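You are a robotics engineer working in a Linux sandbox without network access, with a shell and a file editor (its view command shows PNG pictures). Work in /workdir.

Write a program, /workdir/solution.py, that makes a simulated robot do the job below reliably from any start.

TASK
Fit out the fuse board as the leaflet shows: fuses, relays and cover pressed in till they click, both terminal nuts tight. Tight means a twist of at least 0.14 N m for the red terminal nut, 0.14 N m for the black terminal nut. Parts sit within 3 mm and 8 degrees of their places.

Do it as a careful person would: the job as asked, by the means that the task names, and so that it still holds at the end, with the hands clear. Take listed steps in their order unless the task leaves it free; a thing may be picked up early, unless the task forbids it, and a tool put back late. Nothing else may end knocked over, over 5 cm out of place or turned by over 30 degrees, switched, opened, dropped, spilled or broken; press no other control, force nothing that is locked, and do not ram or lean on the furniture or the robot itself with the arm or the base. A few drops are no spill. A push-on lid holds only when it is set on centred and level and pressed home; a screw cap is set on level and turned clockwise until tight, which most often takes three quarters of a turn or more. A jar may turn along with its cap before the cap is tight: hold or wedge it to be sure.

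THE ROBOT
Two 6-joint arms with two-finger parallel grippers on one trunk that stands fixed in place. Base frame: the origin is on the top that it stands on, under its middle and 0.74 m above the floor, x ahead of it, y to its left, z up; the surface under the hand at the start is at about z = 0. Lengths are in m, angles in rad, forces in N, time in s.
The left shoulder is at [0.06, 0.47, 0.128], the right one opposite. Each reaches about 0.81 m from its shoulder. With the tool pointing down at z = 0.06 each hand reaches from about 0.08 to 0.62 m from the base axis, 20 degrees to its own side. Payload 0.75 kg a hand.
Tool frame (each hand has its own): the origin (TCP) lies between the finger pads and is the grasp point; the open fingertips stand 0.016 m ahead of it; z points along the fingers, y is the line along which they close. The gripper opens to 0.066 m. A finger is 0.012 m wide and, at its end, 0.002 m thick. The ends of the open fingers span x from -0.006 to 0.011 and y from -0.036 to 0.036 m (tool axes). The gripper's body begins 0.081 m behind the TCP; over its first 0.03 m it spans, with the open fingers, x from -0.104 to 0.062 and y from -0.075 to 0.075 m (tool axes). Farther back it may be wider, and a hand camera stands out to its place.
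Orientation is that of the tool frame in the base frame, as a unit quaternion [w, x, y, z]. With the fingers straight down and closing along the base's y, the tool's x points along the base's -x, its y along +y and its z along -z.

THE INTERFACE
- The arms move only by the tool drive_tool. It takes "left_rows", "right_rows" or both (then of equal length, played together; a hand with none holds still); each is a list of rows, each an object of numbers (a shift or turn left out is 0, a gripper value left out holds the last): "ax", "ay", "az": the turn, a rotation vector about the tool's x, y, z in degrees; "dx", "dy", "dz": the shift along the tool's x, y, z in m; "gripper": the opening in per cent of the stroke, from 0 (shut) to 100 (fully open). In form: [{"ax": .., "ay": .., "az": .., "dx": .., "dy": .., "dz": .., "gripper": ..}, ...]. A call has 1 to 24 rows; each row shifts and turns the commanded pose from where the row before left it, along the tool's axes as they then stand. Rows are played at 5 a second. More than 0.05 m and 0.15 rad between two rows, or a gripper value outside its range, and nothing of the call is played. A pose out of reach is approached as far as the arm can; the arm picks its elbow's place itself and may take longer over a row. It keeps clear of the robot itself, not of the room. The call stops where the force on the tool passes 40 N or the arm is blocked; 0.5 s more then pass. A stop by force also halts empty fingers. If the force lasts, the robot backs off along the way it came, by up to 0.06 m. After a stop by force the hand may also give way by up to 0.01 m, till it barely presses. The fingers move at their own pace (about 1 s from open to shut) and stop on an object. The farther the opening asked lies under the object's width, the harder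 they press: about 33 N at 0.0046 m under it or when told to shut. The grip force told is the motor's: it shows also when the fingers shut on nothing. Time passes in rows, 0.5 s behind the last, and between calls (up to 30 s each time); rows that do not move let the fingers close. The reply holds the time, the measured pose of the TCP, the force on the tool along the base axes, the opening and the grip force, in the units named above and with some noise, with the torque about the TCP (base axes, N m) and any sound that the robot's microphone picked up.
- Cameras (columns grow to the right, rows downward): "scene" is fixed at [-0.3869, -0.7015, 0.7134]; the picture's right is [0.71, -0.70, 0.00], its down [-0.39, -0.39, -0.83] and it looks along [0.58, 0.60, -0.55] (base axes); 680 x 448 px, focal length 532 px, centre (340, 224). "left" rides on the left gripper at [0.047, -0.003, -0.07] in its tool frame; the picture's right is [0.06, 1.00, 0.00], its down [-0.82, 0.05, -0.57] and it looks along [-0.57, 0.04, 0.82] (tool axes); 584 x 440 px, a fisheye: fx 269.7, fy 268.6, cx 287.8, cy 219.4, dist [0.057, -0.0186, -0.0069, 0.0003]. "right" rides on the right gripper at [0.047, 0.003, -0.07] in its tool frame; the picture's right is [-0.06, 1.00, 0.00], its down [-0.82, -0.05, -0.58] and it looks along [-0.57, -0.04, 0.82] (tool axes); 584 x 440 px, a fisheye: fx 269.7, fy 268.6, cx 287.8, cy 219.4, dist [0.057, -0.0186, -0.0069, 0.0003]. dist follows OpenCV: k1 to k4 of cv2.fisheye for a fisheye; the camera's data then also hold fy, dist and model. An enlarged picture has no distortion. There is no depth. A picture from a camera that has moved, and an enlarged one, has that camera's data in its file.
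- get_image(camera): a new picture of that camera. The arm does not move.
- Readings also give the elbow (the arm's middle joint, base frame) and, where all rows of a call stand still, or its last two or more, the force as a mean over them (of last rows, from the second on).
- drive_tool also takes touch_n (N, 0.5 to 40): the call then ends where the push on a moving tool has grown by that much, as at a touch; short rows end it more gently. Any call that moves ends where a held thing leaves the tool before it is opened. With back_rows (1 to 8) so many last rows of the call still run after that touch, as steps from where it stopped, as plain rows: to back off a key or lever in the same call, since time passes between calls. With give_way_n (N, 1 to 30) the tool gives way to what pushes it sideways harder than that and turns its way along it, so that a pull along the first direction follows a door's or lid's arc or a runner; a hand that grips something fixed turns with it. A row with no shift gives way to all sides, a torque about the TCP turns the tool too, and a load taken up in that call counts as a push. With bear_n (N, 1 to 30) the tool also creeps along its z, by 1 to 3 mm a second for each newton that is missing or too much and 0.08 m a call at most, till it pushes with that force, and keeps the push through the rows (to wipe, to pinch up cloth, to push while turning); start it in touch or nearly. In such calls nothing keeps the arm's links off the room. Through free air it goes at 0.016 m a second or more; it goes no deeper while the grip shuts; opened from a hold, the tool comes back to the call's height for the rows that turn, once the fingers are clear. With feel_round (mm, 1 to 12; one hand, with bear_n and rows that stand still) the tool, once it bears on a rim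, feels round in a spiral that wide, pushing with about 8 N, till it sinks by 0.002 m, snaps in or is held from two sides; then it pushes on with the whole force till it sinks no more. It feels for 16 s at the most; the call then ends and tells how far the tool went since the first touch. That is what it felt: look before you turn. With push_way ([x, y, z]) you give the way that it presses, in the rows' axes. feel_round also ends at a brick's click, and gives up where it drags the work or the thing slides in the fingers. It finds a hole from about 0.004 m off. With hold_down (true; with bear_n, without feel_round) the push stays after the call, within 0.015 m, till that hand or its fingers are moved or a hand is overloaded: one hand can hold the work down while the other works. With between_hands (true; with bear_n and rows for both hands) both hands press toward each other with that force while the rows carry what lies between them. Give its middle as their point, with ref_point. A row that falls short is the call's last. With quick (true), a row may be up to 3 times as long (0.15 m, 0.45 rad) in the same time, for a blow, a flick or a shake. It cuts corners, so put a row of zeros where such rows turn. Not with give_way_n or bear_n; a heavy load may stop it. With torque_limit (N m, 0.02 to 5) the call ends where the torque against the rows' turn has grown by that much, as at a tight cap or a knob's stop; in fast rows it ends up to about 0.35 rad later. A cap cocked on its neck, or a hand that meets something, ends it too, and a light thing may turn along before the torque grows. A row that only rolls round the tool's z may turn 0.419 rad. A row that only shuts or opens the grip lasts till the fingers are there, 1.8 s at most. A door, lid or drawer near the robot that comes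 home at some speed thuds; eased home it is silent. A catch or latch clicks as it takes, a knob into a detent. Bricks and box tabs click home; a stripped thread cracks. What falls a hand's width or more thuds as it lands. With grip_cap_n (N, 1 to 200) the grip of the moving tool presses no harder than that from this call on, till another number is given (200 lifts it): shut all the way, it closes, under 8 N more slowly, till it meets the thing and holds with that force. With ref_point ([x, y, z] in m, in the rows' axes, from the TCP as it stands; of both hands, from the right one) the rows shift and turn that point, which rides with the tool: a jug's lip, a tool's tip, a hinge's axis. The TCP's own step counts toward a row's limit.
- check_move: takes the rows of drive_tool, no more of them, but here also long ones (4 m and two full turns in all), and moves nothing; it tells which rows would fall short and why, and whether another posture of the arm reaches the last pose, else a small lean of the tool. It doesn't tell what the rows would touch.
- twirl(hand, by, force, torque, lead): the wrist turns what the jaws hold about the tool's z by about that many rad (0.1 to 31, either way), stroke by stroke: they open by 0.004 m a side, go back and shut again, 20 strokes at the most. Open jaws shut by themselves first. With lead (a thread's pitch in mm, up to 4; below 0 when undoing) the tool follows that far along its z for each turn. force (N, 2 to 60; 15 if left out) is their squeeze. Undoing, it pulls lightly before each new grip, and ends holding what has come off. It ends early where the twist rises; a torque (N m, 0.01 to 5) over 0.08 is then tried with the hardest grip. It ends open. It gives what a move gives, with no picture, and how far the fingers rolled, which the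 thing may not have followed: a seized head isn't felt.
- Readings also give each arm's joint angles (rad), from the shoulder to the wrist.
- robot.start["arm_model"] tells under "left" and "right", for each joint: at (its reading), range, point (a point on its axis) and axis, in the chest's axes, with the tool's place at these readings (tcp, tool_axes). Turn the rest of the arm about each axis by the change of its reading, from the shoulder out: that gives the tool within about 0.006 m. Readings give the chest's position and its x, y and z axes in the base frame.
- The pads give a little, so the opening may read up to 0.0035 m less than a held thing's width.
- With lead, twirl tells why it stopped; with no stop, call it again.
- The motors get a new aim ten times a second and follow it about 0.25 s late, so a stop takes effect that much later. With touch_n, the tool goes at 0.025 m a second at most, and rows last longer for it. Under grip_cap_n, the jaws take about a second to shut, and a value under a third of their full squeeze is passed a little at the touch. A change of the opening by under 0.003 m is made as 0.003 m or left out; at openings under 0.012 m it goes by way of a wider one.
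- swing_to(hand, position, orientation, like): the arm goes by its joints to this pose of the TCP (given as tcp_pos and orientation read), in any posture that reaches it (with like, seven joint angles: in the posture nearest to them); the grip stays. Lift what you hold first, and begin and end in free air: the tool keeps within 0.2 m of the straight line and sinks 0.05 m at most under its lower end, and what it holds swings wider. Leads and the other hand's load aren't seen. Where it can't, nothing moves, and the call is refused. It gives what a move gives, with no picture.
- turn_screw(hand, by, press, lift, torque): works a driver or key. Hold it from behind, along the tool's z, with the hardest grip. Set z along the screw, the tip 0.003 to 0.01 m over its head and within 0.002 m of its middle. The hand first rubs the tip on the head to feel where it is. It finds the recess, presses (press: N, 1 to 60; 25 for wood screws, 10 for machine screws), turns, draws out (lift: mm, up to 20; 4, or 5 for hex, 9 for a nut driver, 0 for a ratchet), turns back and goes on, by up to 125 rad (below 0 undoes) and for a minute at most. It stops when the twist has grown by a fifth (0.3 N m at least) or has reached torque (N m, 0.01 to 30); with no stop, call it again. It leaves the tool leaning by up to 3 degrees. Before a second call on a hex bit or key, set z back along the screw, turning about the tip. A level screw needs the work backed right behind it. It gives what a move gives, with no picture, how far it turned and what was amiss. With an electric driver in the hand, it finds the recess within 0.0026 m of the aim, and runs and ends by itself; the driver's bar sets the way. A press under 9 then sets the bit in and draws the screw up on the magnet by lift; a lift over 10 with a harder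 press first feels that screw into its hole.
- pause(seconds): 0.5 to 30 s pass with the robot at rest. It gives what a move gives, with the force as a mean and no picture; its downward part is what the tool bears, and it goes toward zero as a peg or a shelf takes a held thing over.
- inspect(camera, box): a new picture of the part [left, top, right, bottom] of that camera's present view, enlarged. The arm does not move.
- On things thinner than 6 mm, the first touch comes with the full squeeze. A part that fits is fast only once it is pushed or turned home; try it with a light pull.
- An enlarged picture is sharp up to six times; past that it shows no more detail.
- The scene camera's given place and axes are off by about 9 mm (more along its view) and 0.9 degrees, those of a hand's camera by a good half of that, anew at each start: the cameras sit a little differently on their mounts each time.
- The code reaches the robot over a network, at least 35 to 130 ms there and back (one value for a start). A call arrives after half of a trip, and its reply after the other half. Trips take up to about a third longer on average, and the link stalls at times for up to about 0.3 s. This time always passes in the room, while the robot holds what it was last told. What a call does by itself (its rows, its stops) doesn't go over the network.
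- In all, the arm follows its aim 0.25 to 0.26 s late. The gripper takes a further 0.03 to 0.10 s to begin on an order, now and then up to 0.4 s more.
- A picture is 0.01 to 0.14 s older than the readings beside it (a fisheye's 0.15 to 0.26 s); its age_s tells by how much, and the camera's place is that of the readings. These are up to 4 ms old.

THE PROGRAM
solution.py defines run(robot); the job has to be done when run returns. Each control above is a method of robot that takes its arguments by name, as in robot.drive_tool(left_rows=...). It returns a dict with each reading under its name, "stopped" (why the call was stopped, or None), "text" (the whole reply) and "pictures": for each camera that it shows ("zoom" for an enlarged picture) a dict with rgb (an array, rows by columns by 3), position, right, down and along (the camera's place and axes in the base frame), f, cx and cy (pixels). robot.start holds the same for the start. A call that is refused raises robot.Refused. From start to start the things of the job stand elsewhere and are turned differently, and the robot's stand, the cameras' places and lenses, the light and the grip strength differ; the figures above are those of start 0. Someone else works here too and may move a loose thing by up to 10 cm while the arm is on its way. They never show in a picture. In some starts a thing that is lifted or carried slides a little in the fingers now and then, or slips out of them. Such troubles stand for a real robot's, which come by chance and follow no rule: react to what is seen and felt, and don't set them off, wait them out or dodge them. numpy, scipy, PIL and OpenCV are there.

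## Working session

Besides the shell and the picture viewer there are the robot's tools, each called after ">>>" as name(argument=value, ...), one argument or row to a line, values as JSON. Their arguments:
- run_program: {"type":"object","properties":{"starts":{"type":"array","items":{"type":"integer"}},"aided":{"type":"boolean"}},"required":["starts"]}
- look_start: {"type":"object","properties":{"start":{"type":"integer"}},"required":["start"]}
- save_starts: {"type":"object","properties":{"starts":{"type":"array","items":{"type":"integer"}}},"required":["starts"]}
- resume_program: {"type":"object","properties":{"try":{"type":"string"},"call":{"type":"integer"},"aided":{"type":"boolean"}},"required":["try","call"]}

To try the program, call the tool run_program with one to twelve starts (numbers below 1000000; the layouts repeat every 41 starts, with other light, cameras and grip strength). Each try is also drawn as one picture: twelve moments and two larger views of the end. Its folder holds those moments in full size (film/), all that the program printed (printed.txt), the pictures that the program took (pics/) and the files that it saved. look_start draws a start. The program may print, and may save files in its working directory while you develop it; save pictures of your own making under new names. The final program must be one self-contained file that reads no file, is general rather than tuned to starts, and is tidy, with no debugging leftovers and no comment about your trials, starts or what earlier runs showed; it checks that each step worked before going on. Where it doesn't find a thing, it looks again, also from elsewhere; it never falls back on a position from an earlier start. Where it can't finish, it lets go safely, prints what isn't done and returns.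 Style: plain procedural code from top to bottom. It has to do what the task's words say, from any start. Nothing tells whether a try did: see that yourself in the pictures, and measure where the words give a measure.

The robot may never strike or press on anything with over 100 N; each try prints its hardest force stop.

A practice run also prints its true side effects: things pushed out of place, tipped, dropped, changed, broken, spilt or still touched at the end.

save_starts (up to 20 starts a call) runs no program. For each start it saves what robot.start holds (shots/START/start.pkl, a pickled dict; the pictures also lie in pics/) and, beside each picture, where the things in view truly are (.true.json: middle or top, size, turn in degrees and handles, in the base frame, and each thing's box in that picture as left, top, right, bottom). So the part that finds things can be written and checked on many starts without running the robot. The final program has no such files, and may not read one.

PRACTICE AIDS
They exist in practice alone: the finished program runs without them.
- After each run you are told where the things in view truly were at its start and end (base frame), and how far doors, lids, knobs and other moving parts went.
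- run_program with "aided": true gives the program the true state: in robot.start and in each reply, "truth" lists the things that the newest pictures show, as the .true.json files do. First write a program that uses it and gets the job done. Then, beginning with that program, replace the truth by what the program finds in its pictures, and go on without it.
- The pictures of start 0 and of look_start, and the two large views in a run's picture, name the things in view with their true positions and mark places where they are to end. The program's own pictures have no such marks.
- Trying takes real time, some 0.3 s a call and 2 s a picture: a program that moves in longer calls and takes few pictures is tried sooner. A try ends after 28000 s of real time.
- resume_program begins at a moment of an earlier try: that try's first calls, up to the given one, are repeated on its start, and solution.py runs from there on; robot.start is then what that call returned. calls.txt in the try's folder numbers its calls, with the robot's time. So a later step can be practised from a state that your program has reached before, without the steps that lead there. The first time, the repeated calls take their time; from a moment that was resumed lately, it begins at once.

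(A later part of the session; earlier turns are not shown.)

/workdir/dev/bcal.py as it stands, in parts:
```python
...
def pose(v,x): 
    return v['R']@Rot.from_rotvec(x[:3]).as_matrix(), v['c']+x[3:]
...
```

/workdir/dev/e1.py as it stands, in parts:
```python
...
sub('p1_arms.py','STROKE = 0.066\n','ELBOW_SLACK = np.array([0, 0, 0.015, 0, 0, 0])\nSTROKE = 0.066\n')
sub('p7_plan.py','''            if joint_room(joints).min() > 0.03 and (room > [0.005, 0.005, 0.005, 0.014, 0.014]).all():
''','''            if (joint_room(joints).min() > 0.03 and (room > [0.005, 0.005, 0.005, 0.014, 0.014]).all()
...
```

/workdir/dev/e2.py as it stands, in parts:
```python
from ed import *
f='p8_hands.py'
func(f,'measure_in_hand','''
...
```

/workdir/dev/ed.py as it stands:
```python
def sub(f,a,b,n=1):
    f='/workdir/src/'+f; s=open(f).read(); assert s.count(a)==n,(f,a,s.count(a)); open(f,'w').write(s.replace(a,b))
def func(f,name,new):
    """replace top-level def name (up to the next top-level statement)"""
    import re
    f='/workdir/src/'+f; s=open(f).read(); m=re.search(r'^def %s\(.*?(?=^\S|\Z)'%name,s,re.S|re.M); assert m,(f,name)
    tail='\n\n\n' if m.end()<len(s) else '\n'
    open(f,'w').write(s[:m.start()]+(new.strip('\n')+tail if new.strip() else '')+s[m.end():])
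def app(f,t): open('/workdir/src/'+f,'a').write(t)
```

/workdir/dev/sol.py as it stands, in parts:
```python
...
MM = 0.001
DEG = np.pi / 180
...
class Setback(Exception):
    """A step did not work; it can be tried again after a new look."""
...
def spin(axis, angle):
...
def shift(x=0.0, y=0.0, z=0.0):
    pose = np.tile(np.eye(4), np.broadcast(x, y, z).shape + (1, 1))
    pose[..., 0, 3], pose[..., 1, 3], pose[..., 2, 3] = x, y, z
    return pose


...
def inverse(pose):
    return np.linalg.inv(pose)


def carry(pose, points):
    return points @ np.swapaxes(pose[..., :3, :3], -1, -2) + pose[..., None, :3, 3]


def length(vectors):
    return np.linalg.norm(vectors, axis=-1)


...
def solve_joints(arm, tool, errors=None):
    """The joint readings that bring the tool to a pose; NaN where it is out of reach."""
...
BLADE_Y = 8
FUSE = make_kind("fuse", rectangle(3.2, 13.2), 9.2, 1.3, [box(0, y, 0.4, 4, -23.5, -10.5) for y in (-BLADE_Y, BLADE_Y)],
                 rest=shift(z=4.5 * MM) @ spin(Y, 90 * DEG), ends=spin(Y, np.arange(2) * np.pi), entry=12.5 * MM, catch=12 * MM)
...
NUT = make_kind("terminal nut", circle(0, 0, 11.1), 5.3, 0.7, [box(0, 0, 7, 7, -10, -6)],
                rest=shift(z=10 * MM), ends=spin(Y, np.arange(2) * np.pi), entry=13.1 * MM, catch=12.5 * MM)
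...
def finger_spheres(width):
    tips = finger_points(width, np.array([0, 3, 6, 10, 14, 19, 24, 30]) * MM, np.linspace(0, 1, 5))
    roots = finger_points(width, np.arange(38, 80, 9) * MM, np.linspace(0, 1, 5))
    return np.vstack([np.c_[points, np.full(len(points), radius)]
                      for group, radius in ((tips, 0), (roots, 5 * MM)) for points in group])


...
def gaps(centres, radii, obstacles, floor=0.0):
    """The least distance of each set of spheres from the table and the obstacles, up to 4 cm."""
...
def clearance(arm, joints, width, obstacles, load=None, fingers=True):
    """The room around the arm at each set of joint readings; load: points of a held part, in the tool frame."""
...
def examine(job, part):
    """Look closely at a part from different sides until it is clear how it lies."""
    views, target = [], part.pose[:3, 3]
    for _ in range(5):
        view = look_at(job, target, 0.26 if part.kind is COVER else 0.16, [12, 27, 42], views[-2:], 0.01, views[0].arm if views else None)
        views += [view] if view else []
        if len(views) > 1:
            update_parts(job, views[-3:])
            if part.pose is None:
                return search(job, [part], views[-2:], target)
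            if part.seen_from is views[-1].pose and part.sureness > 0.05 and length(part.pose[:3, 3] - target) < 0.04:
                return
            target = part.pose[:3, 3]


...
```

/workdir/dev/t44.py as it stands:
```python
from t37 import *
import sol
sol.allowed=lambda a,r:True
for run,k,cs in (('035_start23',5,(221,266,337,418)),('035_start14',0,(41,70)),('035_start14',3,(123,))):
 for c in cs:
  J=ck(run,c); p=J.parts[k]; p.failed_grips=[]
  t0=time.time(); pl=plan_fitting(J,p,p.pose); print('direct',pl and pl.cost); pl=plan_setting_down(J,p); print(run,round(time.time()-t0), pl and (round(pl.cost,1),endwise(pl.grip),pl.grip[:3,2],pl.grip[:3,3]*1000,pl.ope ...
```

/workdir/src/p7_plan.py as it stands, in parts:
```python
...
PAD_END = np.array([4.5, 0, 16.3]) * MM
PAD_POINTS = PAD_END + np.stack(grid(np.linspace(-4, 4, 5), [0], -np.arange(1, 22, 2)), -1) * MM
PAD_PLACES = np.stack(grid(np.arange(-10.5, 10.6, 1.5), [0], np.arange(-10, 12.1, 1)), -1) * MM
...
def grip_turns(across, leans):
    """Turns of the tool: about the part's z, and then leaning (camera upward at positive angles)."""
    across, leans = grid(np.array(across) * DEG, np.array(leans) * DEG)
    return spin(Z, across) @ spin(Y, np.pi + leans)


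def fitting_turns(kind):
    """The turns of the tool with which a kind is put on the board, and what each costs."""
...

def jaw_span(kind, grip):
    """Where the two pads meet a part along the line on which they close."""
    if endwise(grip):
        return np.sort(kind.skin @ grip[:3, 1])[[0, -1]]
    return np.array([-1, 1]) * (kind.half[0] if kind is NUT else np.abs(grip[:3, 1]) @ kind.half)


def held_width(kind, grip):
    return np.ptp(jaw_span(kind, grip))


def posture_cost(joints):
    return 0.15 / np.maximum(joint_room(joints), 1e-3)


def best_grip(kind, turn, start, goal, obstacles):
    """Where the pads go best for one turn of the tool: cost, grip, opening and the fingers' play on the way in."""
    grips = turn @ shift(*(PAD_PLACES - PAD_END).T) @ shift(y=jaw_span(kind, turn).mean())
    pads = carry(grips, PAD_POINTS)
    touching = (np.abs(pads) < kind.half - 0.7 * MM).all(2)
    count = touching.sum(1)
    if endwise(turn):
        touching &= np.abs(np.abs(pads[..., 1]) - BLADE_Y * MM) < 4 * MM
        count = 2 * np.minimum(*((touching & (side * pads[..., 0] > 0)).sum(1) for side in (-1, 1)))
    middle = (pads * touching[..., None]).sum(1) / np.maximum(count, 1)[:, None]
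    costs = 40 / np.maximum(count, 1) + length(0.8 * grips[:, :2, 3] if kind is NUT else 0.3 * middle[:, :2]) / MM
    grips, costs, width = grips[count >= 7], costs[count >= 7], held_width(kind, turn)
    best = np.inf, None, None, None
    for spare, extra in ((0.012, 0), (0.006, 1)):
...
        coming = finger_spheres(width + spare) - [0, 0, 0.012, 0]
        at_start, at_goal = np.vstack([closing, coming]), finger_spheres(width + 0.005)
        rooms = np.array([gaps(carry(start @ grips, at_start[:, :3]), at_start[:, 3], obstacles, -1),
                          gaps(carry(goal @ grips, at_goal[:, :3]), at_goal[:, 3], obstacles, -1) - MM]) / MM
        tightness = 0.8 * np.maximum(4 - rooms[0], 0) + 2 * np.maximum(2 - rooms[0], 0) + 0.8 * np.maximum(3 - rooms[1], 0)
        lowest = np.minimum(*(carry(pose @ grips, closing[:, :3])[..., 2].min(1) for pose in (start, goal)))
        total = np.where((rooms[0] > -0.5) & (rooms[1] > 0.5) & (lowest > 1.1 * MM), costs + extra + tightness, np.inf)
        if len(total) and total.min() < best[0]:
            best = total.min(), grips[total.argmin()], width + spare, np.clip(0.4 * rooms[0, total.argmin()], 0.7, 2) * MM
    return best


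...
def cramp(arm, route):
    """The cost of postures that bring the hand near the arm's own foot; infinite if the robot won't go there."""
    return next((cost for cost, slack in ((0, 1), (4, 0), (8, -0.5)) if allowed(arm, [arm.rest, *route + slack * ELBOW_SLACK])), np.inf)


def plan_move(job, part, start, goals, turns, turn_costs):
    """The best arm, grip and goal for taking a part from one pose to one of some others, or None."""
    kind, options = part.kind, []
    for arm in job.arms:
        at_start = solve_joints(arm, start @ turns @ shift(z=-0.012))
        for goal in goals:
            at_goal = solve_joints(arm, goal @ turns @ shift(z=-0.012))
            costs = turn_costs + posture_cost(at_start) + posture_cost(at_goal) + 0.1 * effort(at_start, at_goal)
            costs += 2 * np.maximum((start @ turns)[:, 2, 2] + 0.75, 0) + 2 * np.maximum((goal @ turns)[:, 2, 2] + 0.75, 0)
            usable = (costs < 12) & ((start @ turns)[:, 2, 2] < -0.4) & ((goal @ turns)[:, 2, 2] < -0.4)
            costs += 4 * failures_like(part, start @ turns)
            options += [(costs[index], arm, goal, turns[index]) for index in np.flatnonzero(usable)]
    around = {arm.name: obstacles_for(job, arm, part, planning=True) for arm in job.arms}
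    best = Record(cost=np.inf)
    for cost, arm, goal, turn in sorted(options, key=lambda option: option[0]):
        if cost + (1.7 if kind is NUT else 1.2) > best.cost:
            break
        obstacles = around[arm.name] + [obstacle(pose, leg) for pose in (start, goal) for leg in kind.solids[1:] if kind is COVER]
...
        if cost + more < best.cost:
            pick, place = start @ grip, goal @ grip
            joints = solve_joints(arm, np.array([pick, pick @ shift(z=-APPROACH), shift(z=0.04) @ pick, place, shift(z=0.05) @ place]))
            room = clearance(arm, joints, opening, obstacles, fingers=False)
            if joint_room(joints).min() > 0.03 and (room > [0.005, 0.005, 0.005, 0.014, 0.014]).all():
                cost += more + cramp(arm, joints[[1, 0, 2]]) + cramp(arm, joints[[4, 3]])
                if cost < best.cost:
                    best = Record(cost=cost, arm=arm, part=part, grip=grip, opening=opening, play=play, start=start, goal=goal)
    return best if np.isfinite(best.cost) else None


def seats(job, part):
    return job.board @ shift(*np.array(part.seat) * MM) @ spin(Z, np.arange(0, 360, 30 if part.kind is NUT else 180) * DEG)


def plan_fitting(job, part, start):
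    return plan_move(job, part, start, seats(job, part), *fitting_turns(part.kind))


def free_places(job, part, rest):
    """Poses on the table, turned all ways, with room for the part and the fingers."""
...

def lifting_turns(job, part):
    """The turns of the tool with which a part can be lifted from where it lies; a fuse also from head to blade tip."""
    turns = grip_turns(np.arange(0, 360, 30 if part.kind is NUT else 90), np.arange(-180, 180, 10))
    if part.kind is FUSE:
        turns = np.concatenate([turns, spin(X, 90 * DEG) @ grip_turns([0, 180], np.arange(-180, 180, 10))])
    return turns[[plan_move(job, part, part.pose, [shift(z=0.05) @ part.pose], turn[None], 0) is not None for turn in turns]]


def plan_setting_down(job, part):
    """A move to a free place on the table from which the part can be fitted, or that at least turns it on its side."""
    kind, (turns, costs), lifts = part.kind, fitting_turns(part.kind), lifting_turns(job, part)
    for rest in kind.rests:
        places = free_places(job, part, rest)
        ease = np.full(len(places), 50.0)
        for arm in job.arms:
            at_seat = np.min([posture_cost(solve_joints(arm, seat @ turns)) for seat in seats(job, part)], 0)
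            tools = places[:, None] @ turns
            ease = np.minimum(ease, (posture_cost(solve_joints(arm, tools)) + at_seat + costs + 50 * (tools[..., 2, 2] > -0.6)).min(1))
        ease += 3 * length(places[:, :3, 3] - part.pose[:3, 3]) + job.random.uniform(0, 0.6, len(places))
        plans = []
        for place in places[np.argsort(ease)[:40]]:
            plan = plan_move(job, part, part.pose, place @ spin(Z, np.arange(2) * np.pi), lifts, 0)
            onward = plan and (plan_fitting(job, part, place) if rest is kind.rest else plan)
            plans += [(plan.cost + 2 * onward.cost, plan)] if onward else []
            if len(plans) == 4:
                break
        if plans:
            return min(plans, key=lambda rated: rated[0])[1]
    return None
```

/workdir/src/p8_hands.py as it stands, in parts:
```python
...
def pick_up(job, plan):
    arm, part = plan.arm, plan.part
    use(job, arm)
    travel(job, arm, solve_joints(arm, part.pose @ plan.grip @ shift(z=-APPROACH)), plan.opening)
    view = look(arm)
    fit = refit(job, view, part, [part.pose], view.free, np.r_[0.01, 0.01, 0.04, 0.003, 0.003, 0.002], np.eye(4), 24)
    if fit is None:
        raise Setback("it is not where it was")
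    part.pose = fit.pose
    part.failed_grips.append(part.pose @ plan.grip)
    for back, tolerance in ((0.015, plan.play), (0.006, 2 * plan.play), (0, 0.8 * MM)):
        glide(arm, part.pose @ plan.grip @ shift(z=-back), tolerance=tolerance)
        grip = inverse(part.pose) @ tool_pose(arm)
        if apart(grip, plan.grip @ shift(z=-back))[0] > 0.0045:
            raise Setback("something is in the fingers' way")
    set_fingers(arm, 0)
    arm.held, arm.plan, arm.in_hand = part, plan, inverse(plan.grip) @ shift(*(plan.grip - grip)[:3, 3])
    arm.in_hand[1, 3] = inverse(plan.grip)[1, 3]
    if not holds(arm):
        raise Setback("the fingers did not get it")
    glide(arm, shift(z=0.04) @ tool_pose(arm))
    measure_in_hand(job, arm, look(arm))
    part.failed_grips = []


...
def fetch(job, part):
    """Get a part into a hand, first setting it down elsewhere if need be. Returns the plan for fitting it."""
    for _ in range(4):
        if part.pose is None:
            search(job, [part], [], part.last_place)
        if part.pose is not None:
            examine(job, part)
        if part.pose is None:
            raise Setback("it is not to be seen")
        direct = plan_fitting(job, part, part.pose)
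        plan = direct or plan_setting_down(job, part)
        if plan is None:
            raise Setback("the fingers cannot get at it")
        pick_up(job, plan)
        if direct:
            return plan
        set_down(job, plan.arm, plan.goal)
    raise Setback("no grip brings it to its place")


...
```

```bash
cd /workdir/dev; python3 - <<'E'
from ed import *
func('p7_plan.py','endwise','')
func('p7_plan.py','jaw_span','''
def jaw_span(kind, grip):
    """The line in a part on which the fingers close, and where on it the pads meet the part."""
    way = grip[:3, 1] if kind is NUT else np.round(grip[:3, 1])
    if way[2] and kind is FUSE:
        return way, np.sort(kind.skin @ way)[[0, -1]]
    return way, np.array([-1, 1]) * (kind.half[0] if kind is NUT else np.abs(way) @ kind.half)
''')
func('p7_plan.py','held_width','''
def held_width(kind, grip):
    return np.ptp(jaw_span(kind, grip)[1])
''')
func('p7_plan.py','best_grip','''
def firm_grips(kind, turn):
    """The grips with one turn of the tool at which both pads bear on the part, and their costs."""
    way, span = jaw_span(kind, turn)
    grips = shift(*way * span.mean()) @ turn @ shift(*(PAD_PLACES - PAD_END).T)
    counts = []
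    for end in span:
        pads = carry(grips, PAD_POINTS + [0, end - span.mean(), 0]) - end * way
        touching = (np.abs(pads) < kind.half - 0.7 * MM).all(2)
        if kind is FUSE and end * way[2] < 0:
            on_blade = touching & (np.abs(np.abs(pads[..., 1]) - BLADE_Y * MM) < 4 * MM)
            counts += [2 * (on_blade & (side * pads[..., 0] > 0)).sum(1) for side in (-1, 1)]
        counts.append(touching.sum(1))
    count = np.min(counts, 0)
    middle = (pads * touching[..., None]).sum(1) / np.maximum(counts[-1], 1)[:, None]
    costs = 40 / np.maximum(count, 1) + length(0.8 * grips[:, :2, 3] if kind is NUT else 0.3 * middle[:, :2]) / MM
    return grips[count >= 7], costs[count >= 7]


def best_grip(kind, turn, start, goal, obstacles, worth):
    """The best grip for one turn of the tool, if any costs less than it is worth; with the room for the fingers in mm."""
    grips, costs = firm_grips(kind, turn)
    best, width = Record(cost=worth, grip=None), held_width(kind, turn)
    for spare, extra in ((0.012, 0), (0.006, 1)):
        closing = np.vstack([finger_spheres(width + gap)[:160] for gap in (0, spare)])
        at_start, at_goal = np.vstack([closing, finger_spheres(width + spare) - [0, 0, 0.012, 0]]), finger_spheres(width + 0.005)
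        lowest = np.minimum(*(carry(pose @ grips, closing[::5, :3])[..., 2].min(1) for pose in (start, goal)))
        order = np.argsort(costs)
        for some in np.array_split(order[lowest[order] > 1.1 * MM], 6):
            if len(some) and costs[some[0]] + extra < best.cost:
                room = gaps(carry(start @ grips[some], at_start[:, :3]), at_start[:, 3], obstacles, -1) / MM
                later = gaps(carry(goal @ grips[some], at_goal[:, :3]), at_goal[:, 3], obstacles, -1) / MM
                tightness = 0.8 * np.maximum(4 - room, 0) + 2 * np.maximum(2 - room, 0) + 0.8 * np.maximum(4 - later, 0)
                total = np.where((room > -0.5) & (later > 1.5), costs[some] + extra + tightness, np.inf)
                if total.min() < best.cost:
                    best = Record(cost=total.min(), grip=grips[some[total.argmin()]], opening=width + spare, room=room[total.argmin()])
    return best
''')
sub('p7_plan.py',"lowest = np.minimum(*(carry(pose @ grips, closing[::5, :3])[..., 2].min(1) for pose in (start, goal)))","lowest = np.minimum(*(carry(pose @ grips, closing[:, :3])[..., 2].min(1) for pose in (start, goal)))")
sub('p7_plan.py','''        more, grip, opening, play = best_grip(kind, turn, start, goal, obstacles)
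        if cost + more < best.cost:
            pick, place = start @ grip, goal @ grip
''','''        plan = best_grip(kind, turn, start, goal, obstacles, best.cost - cost)
        if plan.grip is not None:
            pick, place = start @ plan.grip, goal @ plan.grip
''')
sub('p7_plan.py',"room = clearance(arm, joints, opening, obstacles, fingers=False)","room = clearance(arm, joints, plan.opening, obstacles, fingers=False)")
sub('p7_plan.py','''                cost += more + cramp(arm, joints[[1, 0, 2]]) + cramp(arm, joints[[4, 3]])
                if cost < best.cost:
                    best = Record(cost=cost, arm=arm, part=part, grip=grip, opening=opening, play=play, start=start, goal=goal)
''','''                plan.cost += cost + cramp(arm, joints[[1, 0, 2]]) + cramp(arm, joints[[4, 3]])
                if plan.cost < best.cost:
                    best = Record(**vars(plan), arm=arm, part=part, turn=turn, start=start, goal=goal)
''')
func('p7_plan.py','lifting_turns','''
def plan_lifts(job, part, rolls):
    """The ways to lift a part, with the fingers square to it or rolled sideways; a fuse also from head to blade tip."""
    turns = grip_turns(np.arange(0, 360, 30 if part.kind is NUT else 90), np.arange(-180, 180, 10))
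    if part.kind is FUSE:
        turns = np.concatenate([turns, spin(X, 90 * DEG) @ grip_turns([0, 180], np.arange(-180, 180, 10))])
    turns = np.concatenate([turns @ spin(X, roll * DEG) for roll in rolls])
    plans = (plan_move(job, part, part.pose, [shift(z=0.05) @ part.pose], turn[None], 0)
             for turn in turns[(part.pose @ turns)[:, 2, 2] < -0.4])
    return [plan for plan in plans if plan]
''')
func('p7_plan.py','plan_setting_down','''
def plan_placing(job, part, rest, lifts):
    """A move that leaves a part in some attitude on a free place; if at rest, on one from which it can be fitted."""
    kind, (turns, costs) = part.kind, fitting_turns(part.kind)
    places = free_places(job, part, rest)
    ease = np.full(len(places), 50.0)
    for arm in job.arms:
        at_seat = np.min([posture_cost(solve_joints(arm, seat @ turns)) for seat in seats(job, part)], 0)
        tools = (places @ inverse(rest) @ kind.rest)[:, None] @ turns
        ease = np.minimum(ease, (posture_cost(solve_joints(arm, tools)) + at_seat + costs + 50 * (tools[..., 2, 2] > -0.6)).min(1))
    ease += 3 * length(places[:, :3, 3] - part.pose[:3, 3]) + job.random.uniform(0, 0.6, len(places))
    plans = []
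    for place in places[np.argsort(ease)[:40]] if lifts else ():
        plan = plan_move(job, part, part.pose, place @ spin(Z, np.arange(2) * np.pi), np.array([lift.turn for lift in lifts]), 0)
        onward = plan and (plan_fitting(job, part, place) if rest is kind.rest else plan)
        plans += [(plan.cost + 2 * onward.cost, plan)] if onward else []
        if len(plans) == 4:
            break
    return min(plans, key=lambda rated: rated[0])[1] if plans else None


def plan_setting_down(job, part):
    """A move that brings a part nearer to being fitted: to rest, on its side, or just out of a tight place as it lies."""
    lifts = plan_lifts(job, part, [0])
    for rest in part.kind.rests:
        plan = plan_placing(job, part, rest, [lift for lift in lifts if lift.cost < 7])
        if plan:
            return plan
    lifts = sorted(lifts + plan_lifts(job, part, [] if part.kind is NUT else [-15, 15]), key=lambda lift: lift.cost)
    drop = max(carry(part.pose, part.kind.skin)[:, 2].min() - 0.003, 0)
    return plan_placing(job, part, shift(*-part.pose[:2, 3], -drop) @ part.pose, lifts[:5])
''')
sub('p7_plan.py',"turns = np.concatenate([turns @ spin(X, roll * DEG) for roll in rolls])","turns = (turns[:, None] @ spin(X, np.array(rolls) * DEG)).reshape(-1, 4, 4)")
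sub('p8_hands.py',"    for back, tolerance in ((0.015, plan.play), (0.006, 2 * plan.play), (0, 0.8 * MM)):","    play = np.clip(0.4 * plan.room, 0.7, 2) * MM\n    for back, tolerance in ((0.015, play), (0.006, 2 * play), (0, 0.8 * MM)):")
sub('p8_hands.py','''        direct = plan_fitting(job, part, part.pose)
        plan = direct or plan_setting_down(job, part)
        if plan is None:
            raise Setback("the fingers cannot get at it")
        pick_up(job, plan)
        if direct:
''','''        plan = direct = plan_fitting(job, part, part.pose)
        if direct is None or direct.room < 2 or part.failed_grips:
            other = plan_setting_down(job, part)
            plan = other if direct is None or other and other.cost + 2 < direct.cost else direct
        if plan is None:
            raise Setback("the fingers cannot get at it")
        pick_up(job, plan)
        if plan is direct:
''')
sub('p8_hands.py','''    for _ in range(4):
        if part.pose is None:
            search''','''    for _ in range(5):
        if part.pose is None:
            search''')
E
python3 build.py lib; sed -i 's/endwise(pl.grip),/pl.grip[:3,1],/; s/pl.play/round(pl.room,1),pl.goal[2,:3]/' t44.py;  python3 t44.py
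```

```text
direct None
035_start23 27 (np.float64(8.5), array([ 0.22,  0.13, -0.97]), array([0.84, 0.48, 0.26]), array([-12.71,  -5.61, -10.2 ]), np.float64(0.046), np.float64(2.2), array([-0.84, -0.55,  0.03]))
direct None
035_start23 21 (np.float64(9.9), array([-0., -0., -1.]), array([ 0.87,  0.5 , -0.  ]), array([-13.42,   2.64,  -6.5 ]), np.float64(0.046), np.float64(1.2), array([-0.85, -0.52,  0.03]))
direct None
035_start23 25 (np.float64(7.8), array([-0., -0., -1.]), array([ 0.77,  0.64, -0.  ]), array([-11.75,  -2.02,  -6.5 ]), np.float64(0.046), np.float64(2.0), array([-0.84, -0.54,  0.05]))
direct None
035_start23 25 (np.float64(7.4), array([-0., -0., -1.]), array([-0.77, -0.64,  0.  ]), array([11.75,  2.02, -6.5 ]), np.float64(0.046), np.float64(2.6), array([0.85, 0.53, 0.05]))
direct None
035_start14 5 (np.float64(7.8), array([ 0.24,  0.09, -0.97]), array([0.91, 0.33, 0.26]), array([-12.15,   9.94,  -8.65]), np.float64(0.046), np.float64(4.0), array([-0.96, -0.04, -0.27]))
direct None
035_start14 5 (np.float64(6.2), array([ 0.26, -0.  , -0.97]), array([0.97, 0.  , 0.26]), array([-11.88,   9.  ,  -9.68]), np.float64(0.046), np.float64(3.8), array([-0.92, -0.03, -0.38]))
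direct 4.10089214388025
035_start14 10 (np.float64(4.1), array([0., 1., 0.]), array([-0.94,  0.  , -0.34]), array([15.32,  0.  ,  5.57]), np.float64(0.041), np.float64(4.2), array([1., 0., 0.]))
```

```bash
cd /workdir; ls; wc -l src/*; ls dev; cat dev/build.py; cat dev/xo.py; cat dev/xd.py
```

```text
dev
pics
runs
shots
solution.py
src
start0
view
  297 src/p1_arms.py
  239 src/p2_edges.py
   72 src/p3_things.py
  139 src/p4_space.py
  215 src/p5_survey.py
  327 src/p6_parts.py
  179 src/p7_plan.py
  257 src/p8_hands.py
   69 src/p9_job.py
 1794 total
V5.pkl
__pycache__
aerr.py
bcal.py
bcal2.py
bcal3.py
bcal4.py
bcal5.py
brief.py
build.py
cam.py
e1.py
e2.py
ed.py
fr.py
kin.py
leaf.py
lib0.py
mkboards.py
mock.py
mont.py
off.py
pv.py
rec.py
sheet.py
sol.py
t1.py
t10.py
t11.py
t12.py
t13.py
t14.py
t15.py
t16.py
t17.py
t18.py
t19.py
t2.py
t20.py
t21.py
t22.py
t23.py
t24.py
t25.py
t26.py
t27.py
t28.py
t29.py
t3.py
t30.py
t31.py
t32.py
t33.py
t34.py
t35.py
t36.py
t37.py
t38.py
t39.py
t4.py
t40.py
t41.py
t42.py
t43.py
t44.py
t45.py
t5.py
t6.py
t7.py
t8.py
t9.py
t_kin.py
truth.py
x1.py
x10.py
x11.py
x12.py
x13.py
x2.py
x3.py
x4.py
x40.py
x41.py
x5.py
x6.py
x7.py
x8.py
x9.py
xc.py
xd.py
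xo.py
import glob,sys,os
# build.py [tail.py]: solution.py = src/p*.py (+ a dev tail); also dev/sol.py without the tail
src=''.join(open(f).read() for f in sorted(glob.glob('/workdir/src/p*.py')))
open('/workdir/dev/sol.py','w').write(src)
if len(sys.argv)>1 and sys.argv[1]=='lib': sys.exit()
tail=''.join('\n\n'+open('/workdir/dev/'+f).read() for f in sys.argv[1:])
open('/workdir/solution.py','w').write(src+tail); print(len((src+tail).splitlines()),'lines')
# dev: only the parts that do not lie at rest (or those named)
def odd(job,p):
    if p.pose is None: return True
    h=inverse(job.board)@p.pose
    return abs(p.pose[2,3]-p.kind.rest[2,3])>0.0035 or abs(abs(p.pose[2,2])-abs(p.kind.rest[2,2]))>.1 or (p.kind is FUSE and abs(p.pose[2,1])>.15) or (p.kind is NUT and abs(p.pose[1,3])>.3)
def _run(robot):
    job=make_job(robot)
    if persist(job,"the first look round",lambda:search(job,job.parts,survey(job)),3):
        todo=[p for p in job.parts[:-1] if odd(job,p)]; print('ODD',[(name_of(p),p.pose is not None and tw(p.pose)) for p in todo])
        for part in todo: persist(job,name_of(part),lambda:part.fitted or fit_part(job,part),6)
import traceback as _tb
def _wrap(name,before=None,after=None):
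    f=globals()[name]
    def g(*a,**k):
        if before: before(*a,**k)
        t0=_tm.process_time(); r=f(*a,**k); g.dt=_tm.process_time()-t0
        if after: after(r,*a,**k)
        return r
    globals()[name]=g
_J=Record()
def _n(): return f'{_J.job.robot.n}@{_J.job.robot.t:.0f}'
def _st(arm,k):
    if getattr(_J,'seen',None) is not None: print('   ',k,_n(),tw(inverse(_J.seen@spin(Z,0))@tool_pose(arm)@arm.in_hand),latched(arm),str(arm.stopped)[:60] if arm.stopped else '')
_wrap('make_job',None,lambda r,*a:setattr(_J,'job',r))
_wrap('fit_part',lambda job,p:(checkpoint(job),print('PART',job.parts.index(p) if 0 else [q is p for q in job.parts].index(True),p.colour,p.kind.name,_n())))
_wrap('examine',None,lambda r,job,p:print('  exam',_n(),None if p.pose is None else (p.pose[:3,3]*1000,'zaxis',p.pose[:3,2],'sure',round(p.sureness,2))))
_wrap('search',None,lambda r,job,w,v,c=None:print('  search',_n(),len(_V),'missing',[p.colour+p.kind.name for p in job.parts if p.pose is None]))
_wrap('plan_setting_down',None,lambda r,job,p:print('  stage',r and tw(r.goal),'cpu %.0f'%plan_setting_down.dt))
_wrap('pick_up',lambda job,pl:print('  pick',_n(),pl.arm.name,'cost %.1f'%pl.cost,tw(pl.grip),round(pl.opening,3)),lambda r,job,pl:print('    refit',tw(inverse(pl.start)@pl.part.pose),'w',pl.arm.width))
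_wrap('measure_in_hand',lambda job,arm,v:setattr(_J,'h',arm.in_hand),lambda r,job,arm,v:print('    inhand',_n(),r and round(r.share,2),tw(inverse(_J.h)@arm.in_hand)))
_wrap('line_up',None,lambda r,job,arm,seat,h,t=None:(setattr(_J,'seen',r),t and (print('    board',(r-seat)[:3,3]*1000),_st(arm,'lined'))))
_wrap('creep',None,lambda r,arm,g:_sys._getframe(2).f_code.co_name=='put_in' and _st(arm,'crept'))
_wrap('feel_round',None,lambda r,arm:_st(arm,'felt'))
_wrap('press_home',None,lambda r,arm,d:_st(arm,'pressed'))
_wrap('twist_home',None,lambda r,arm:print('    twist',_n(),r))
_wrap('free_hands',lambda job:(print('  RECOVER',_n())))
_run=run
def run(robot):
    robot=Rec(robot)
    try: _run(robot)
    finally:
        dump_views(robot); L=open('log.txt').read()
        print('END t',robot.t,'calls',robot.n,'pics',len(_V),{k:L.count(k) for k in('thud','pop','crack','left the tool','snap')},'setbacks',open('dev.txt').read().count('Setback'),'MB',__import__('resource').getrusage(0).ru_maxrss//1024,'cpu %.0f'%_tm.process_time())
```

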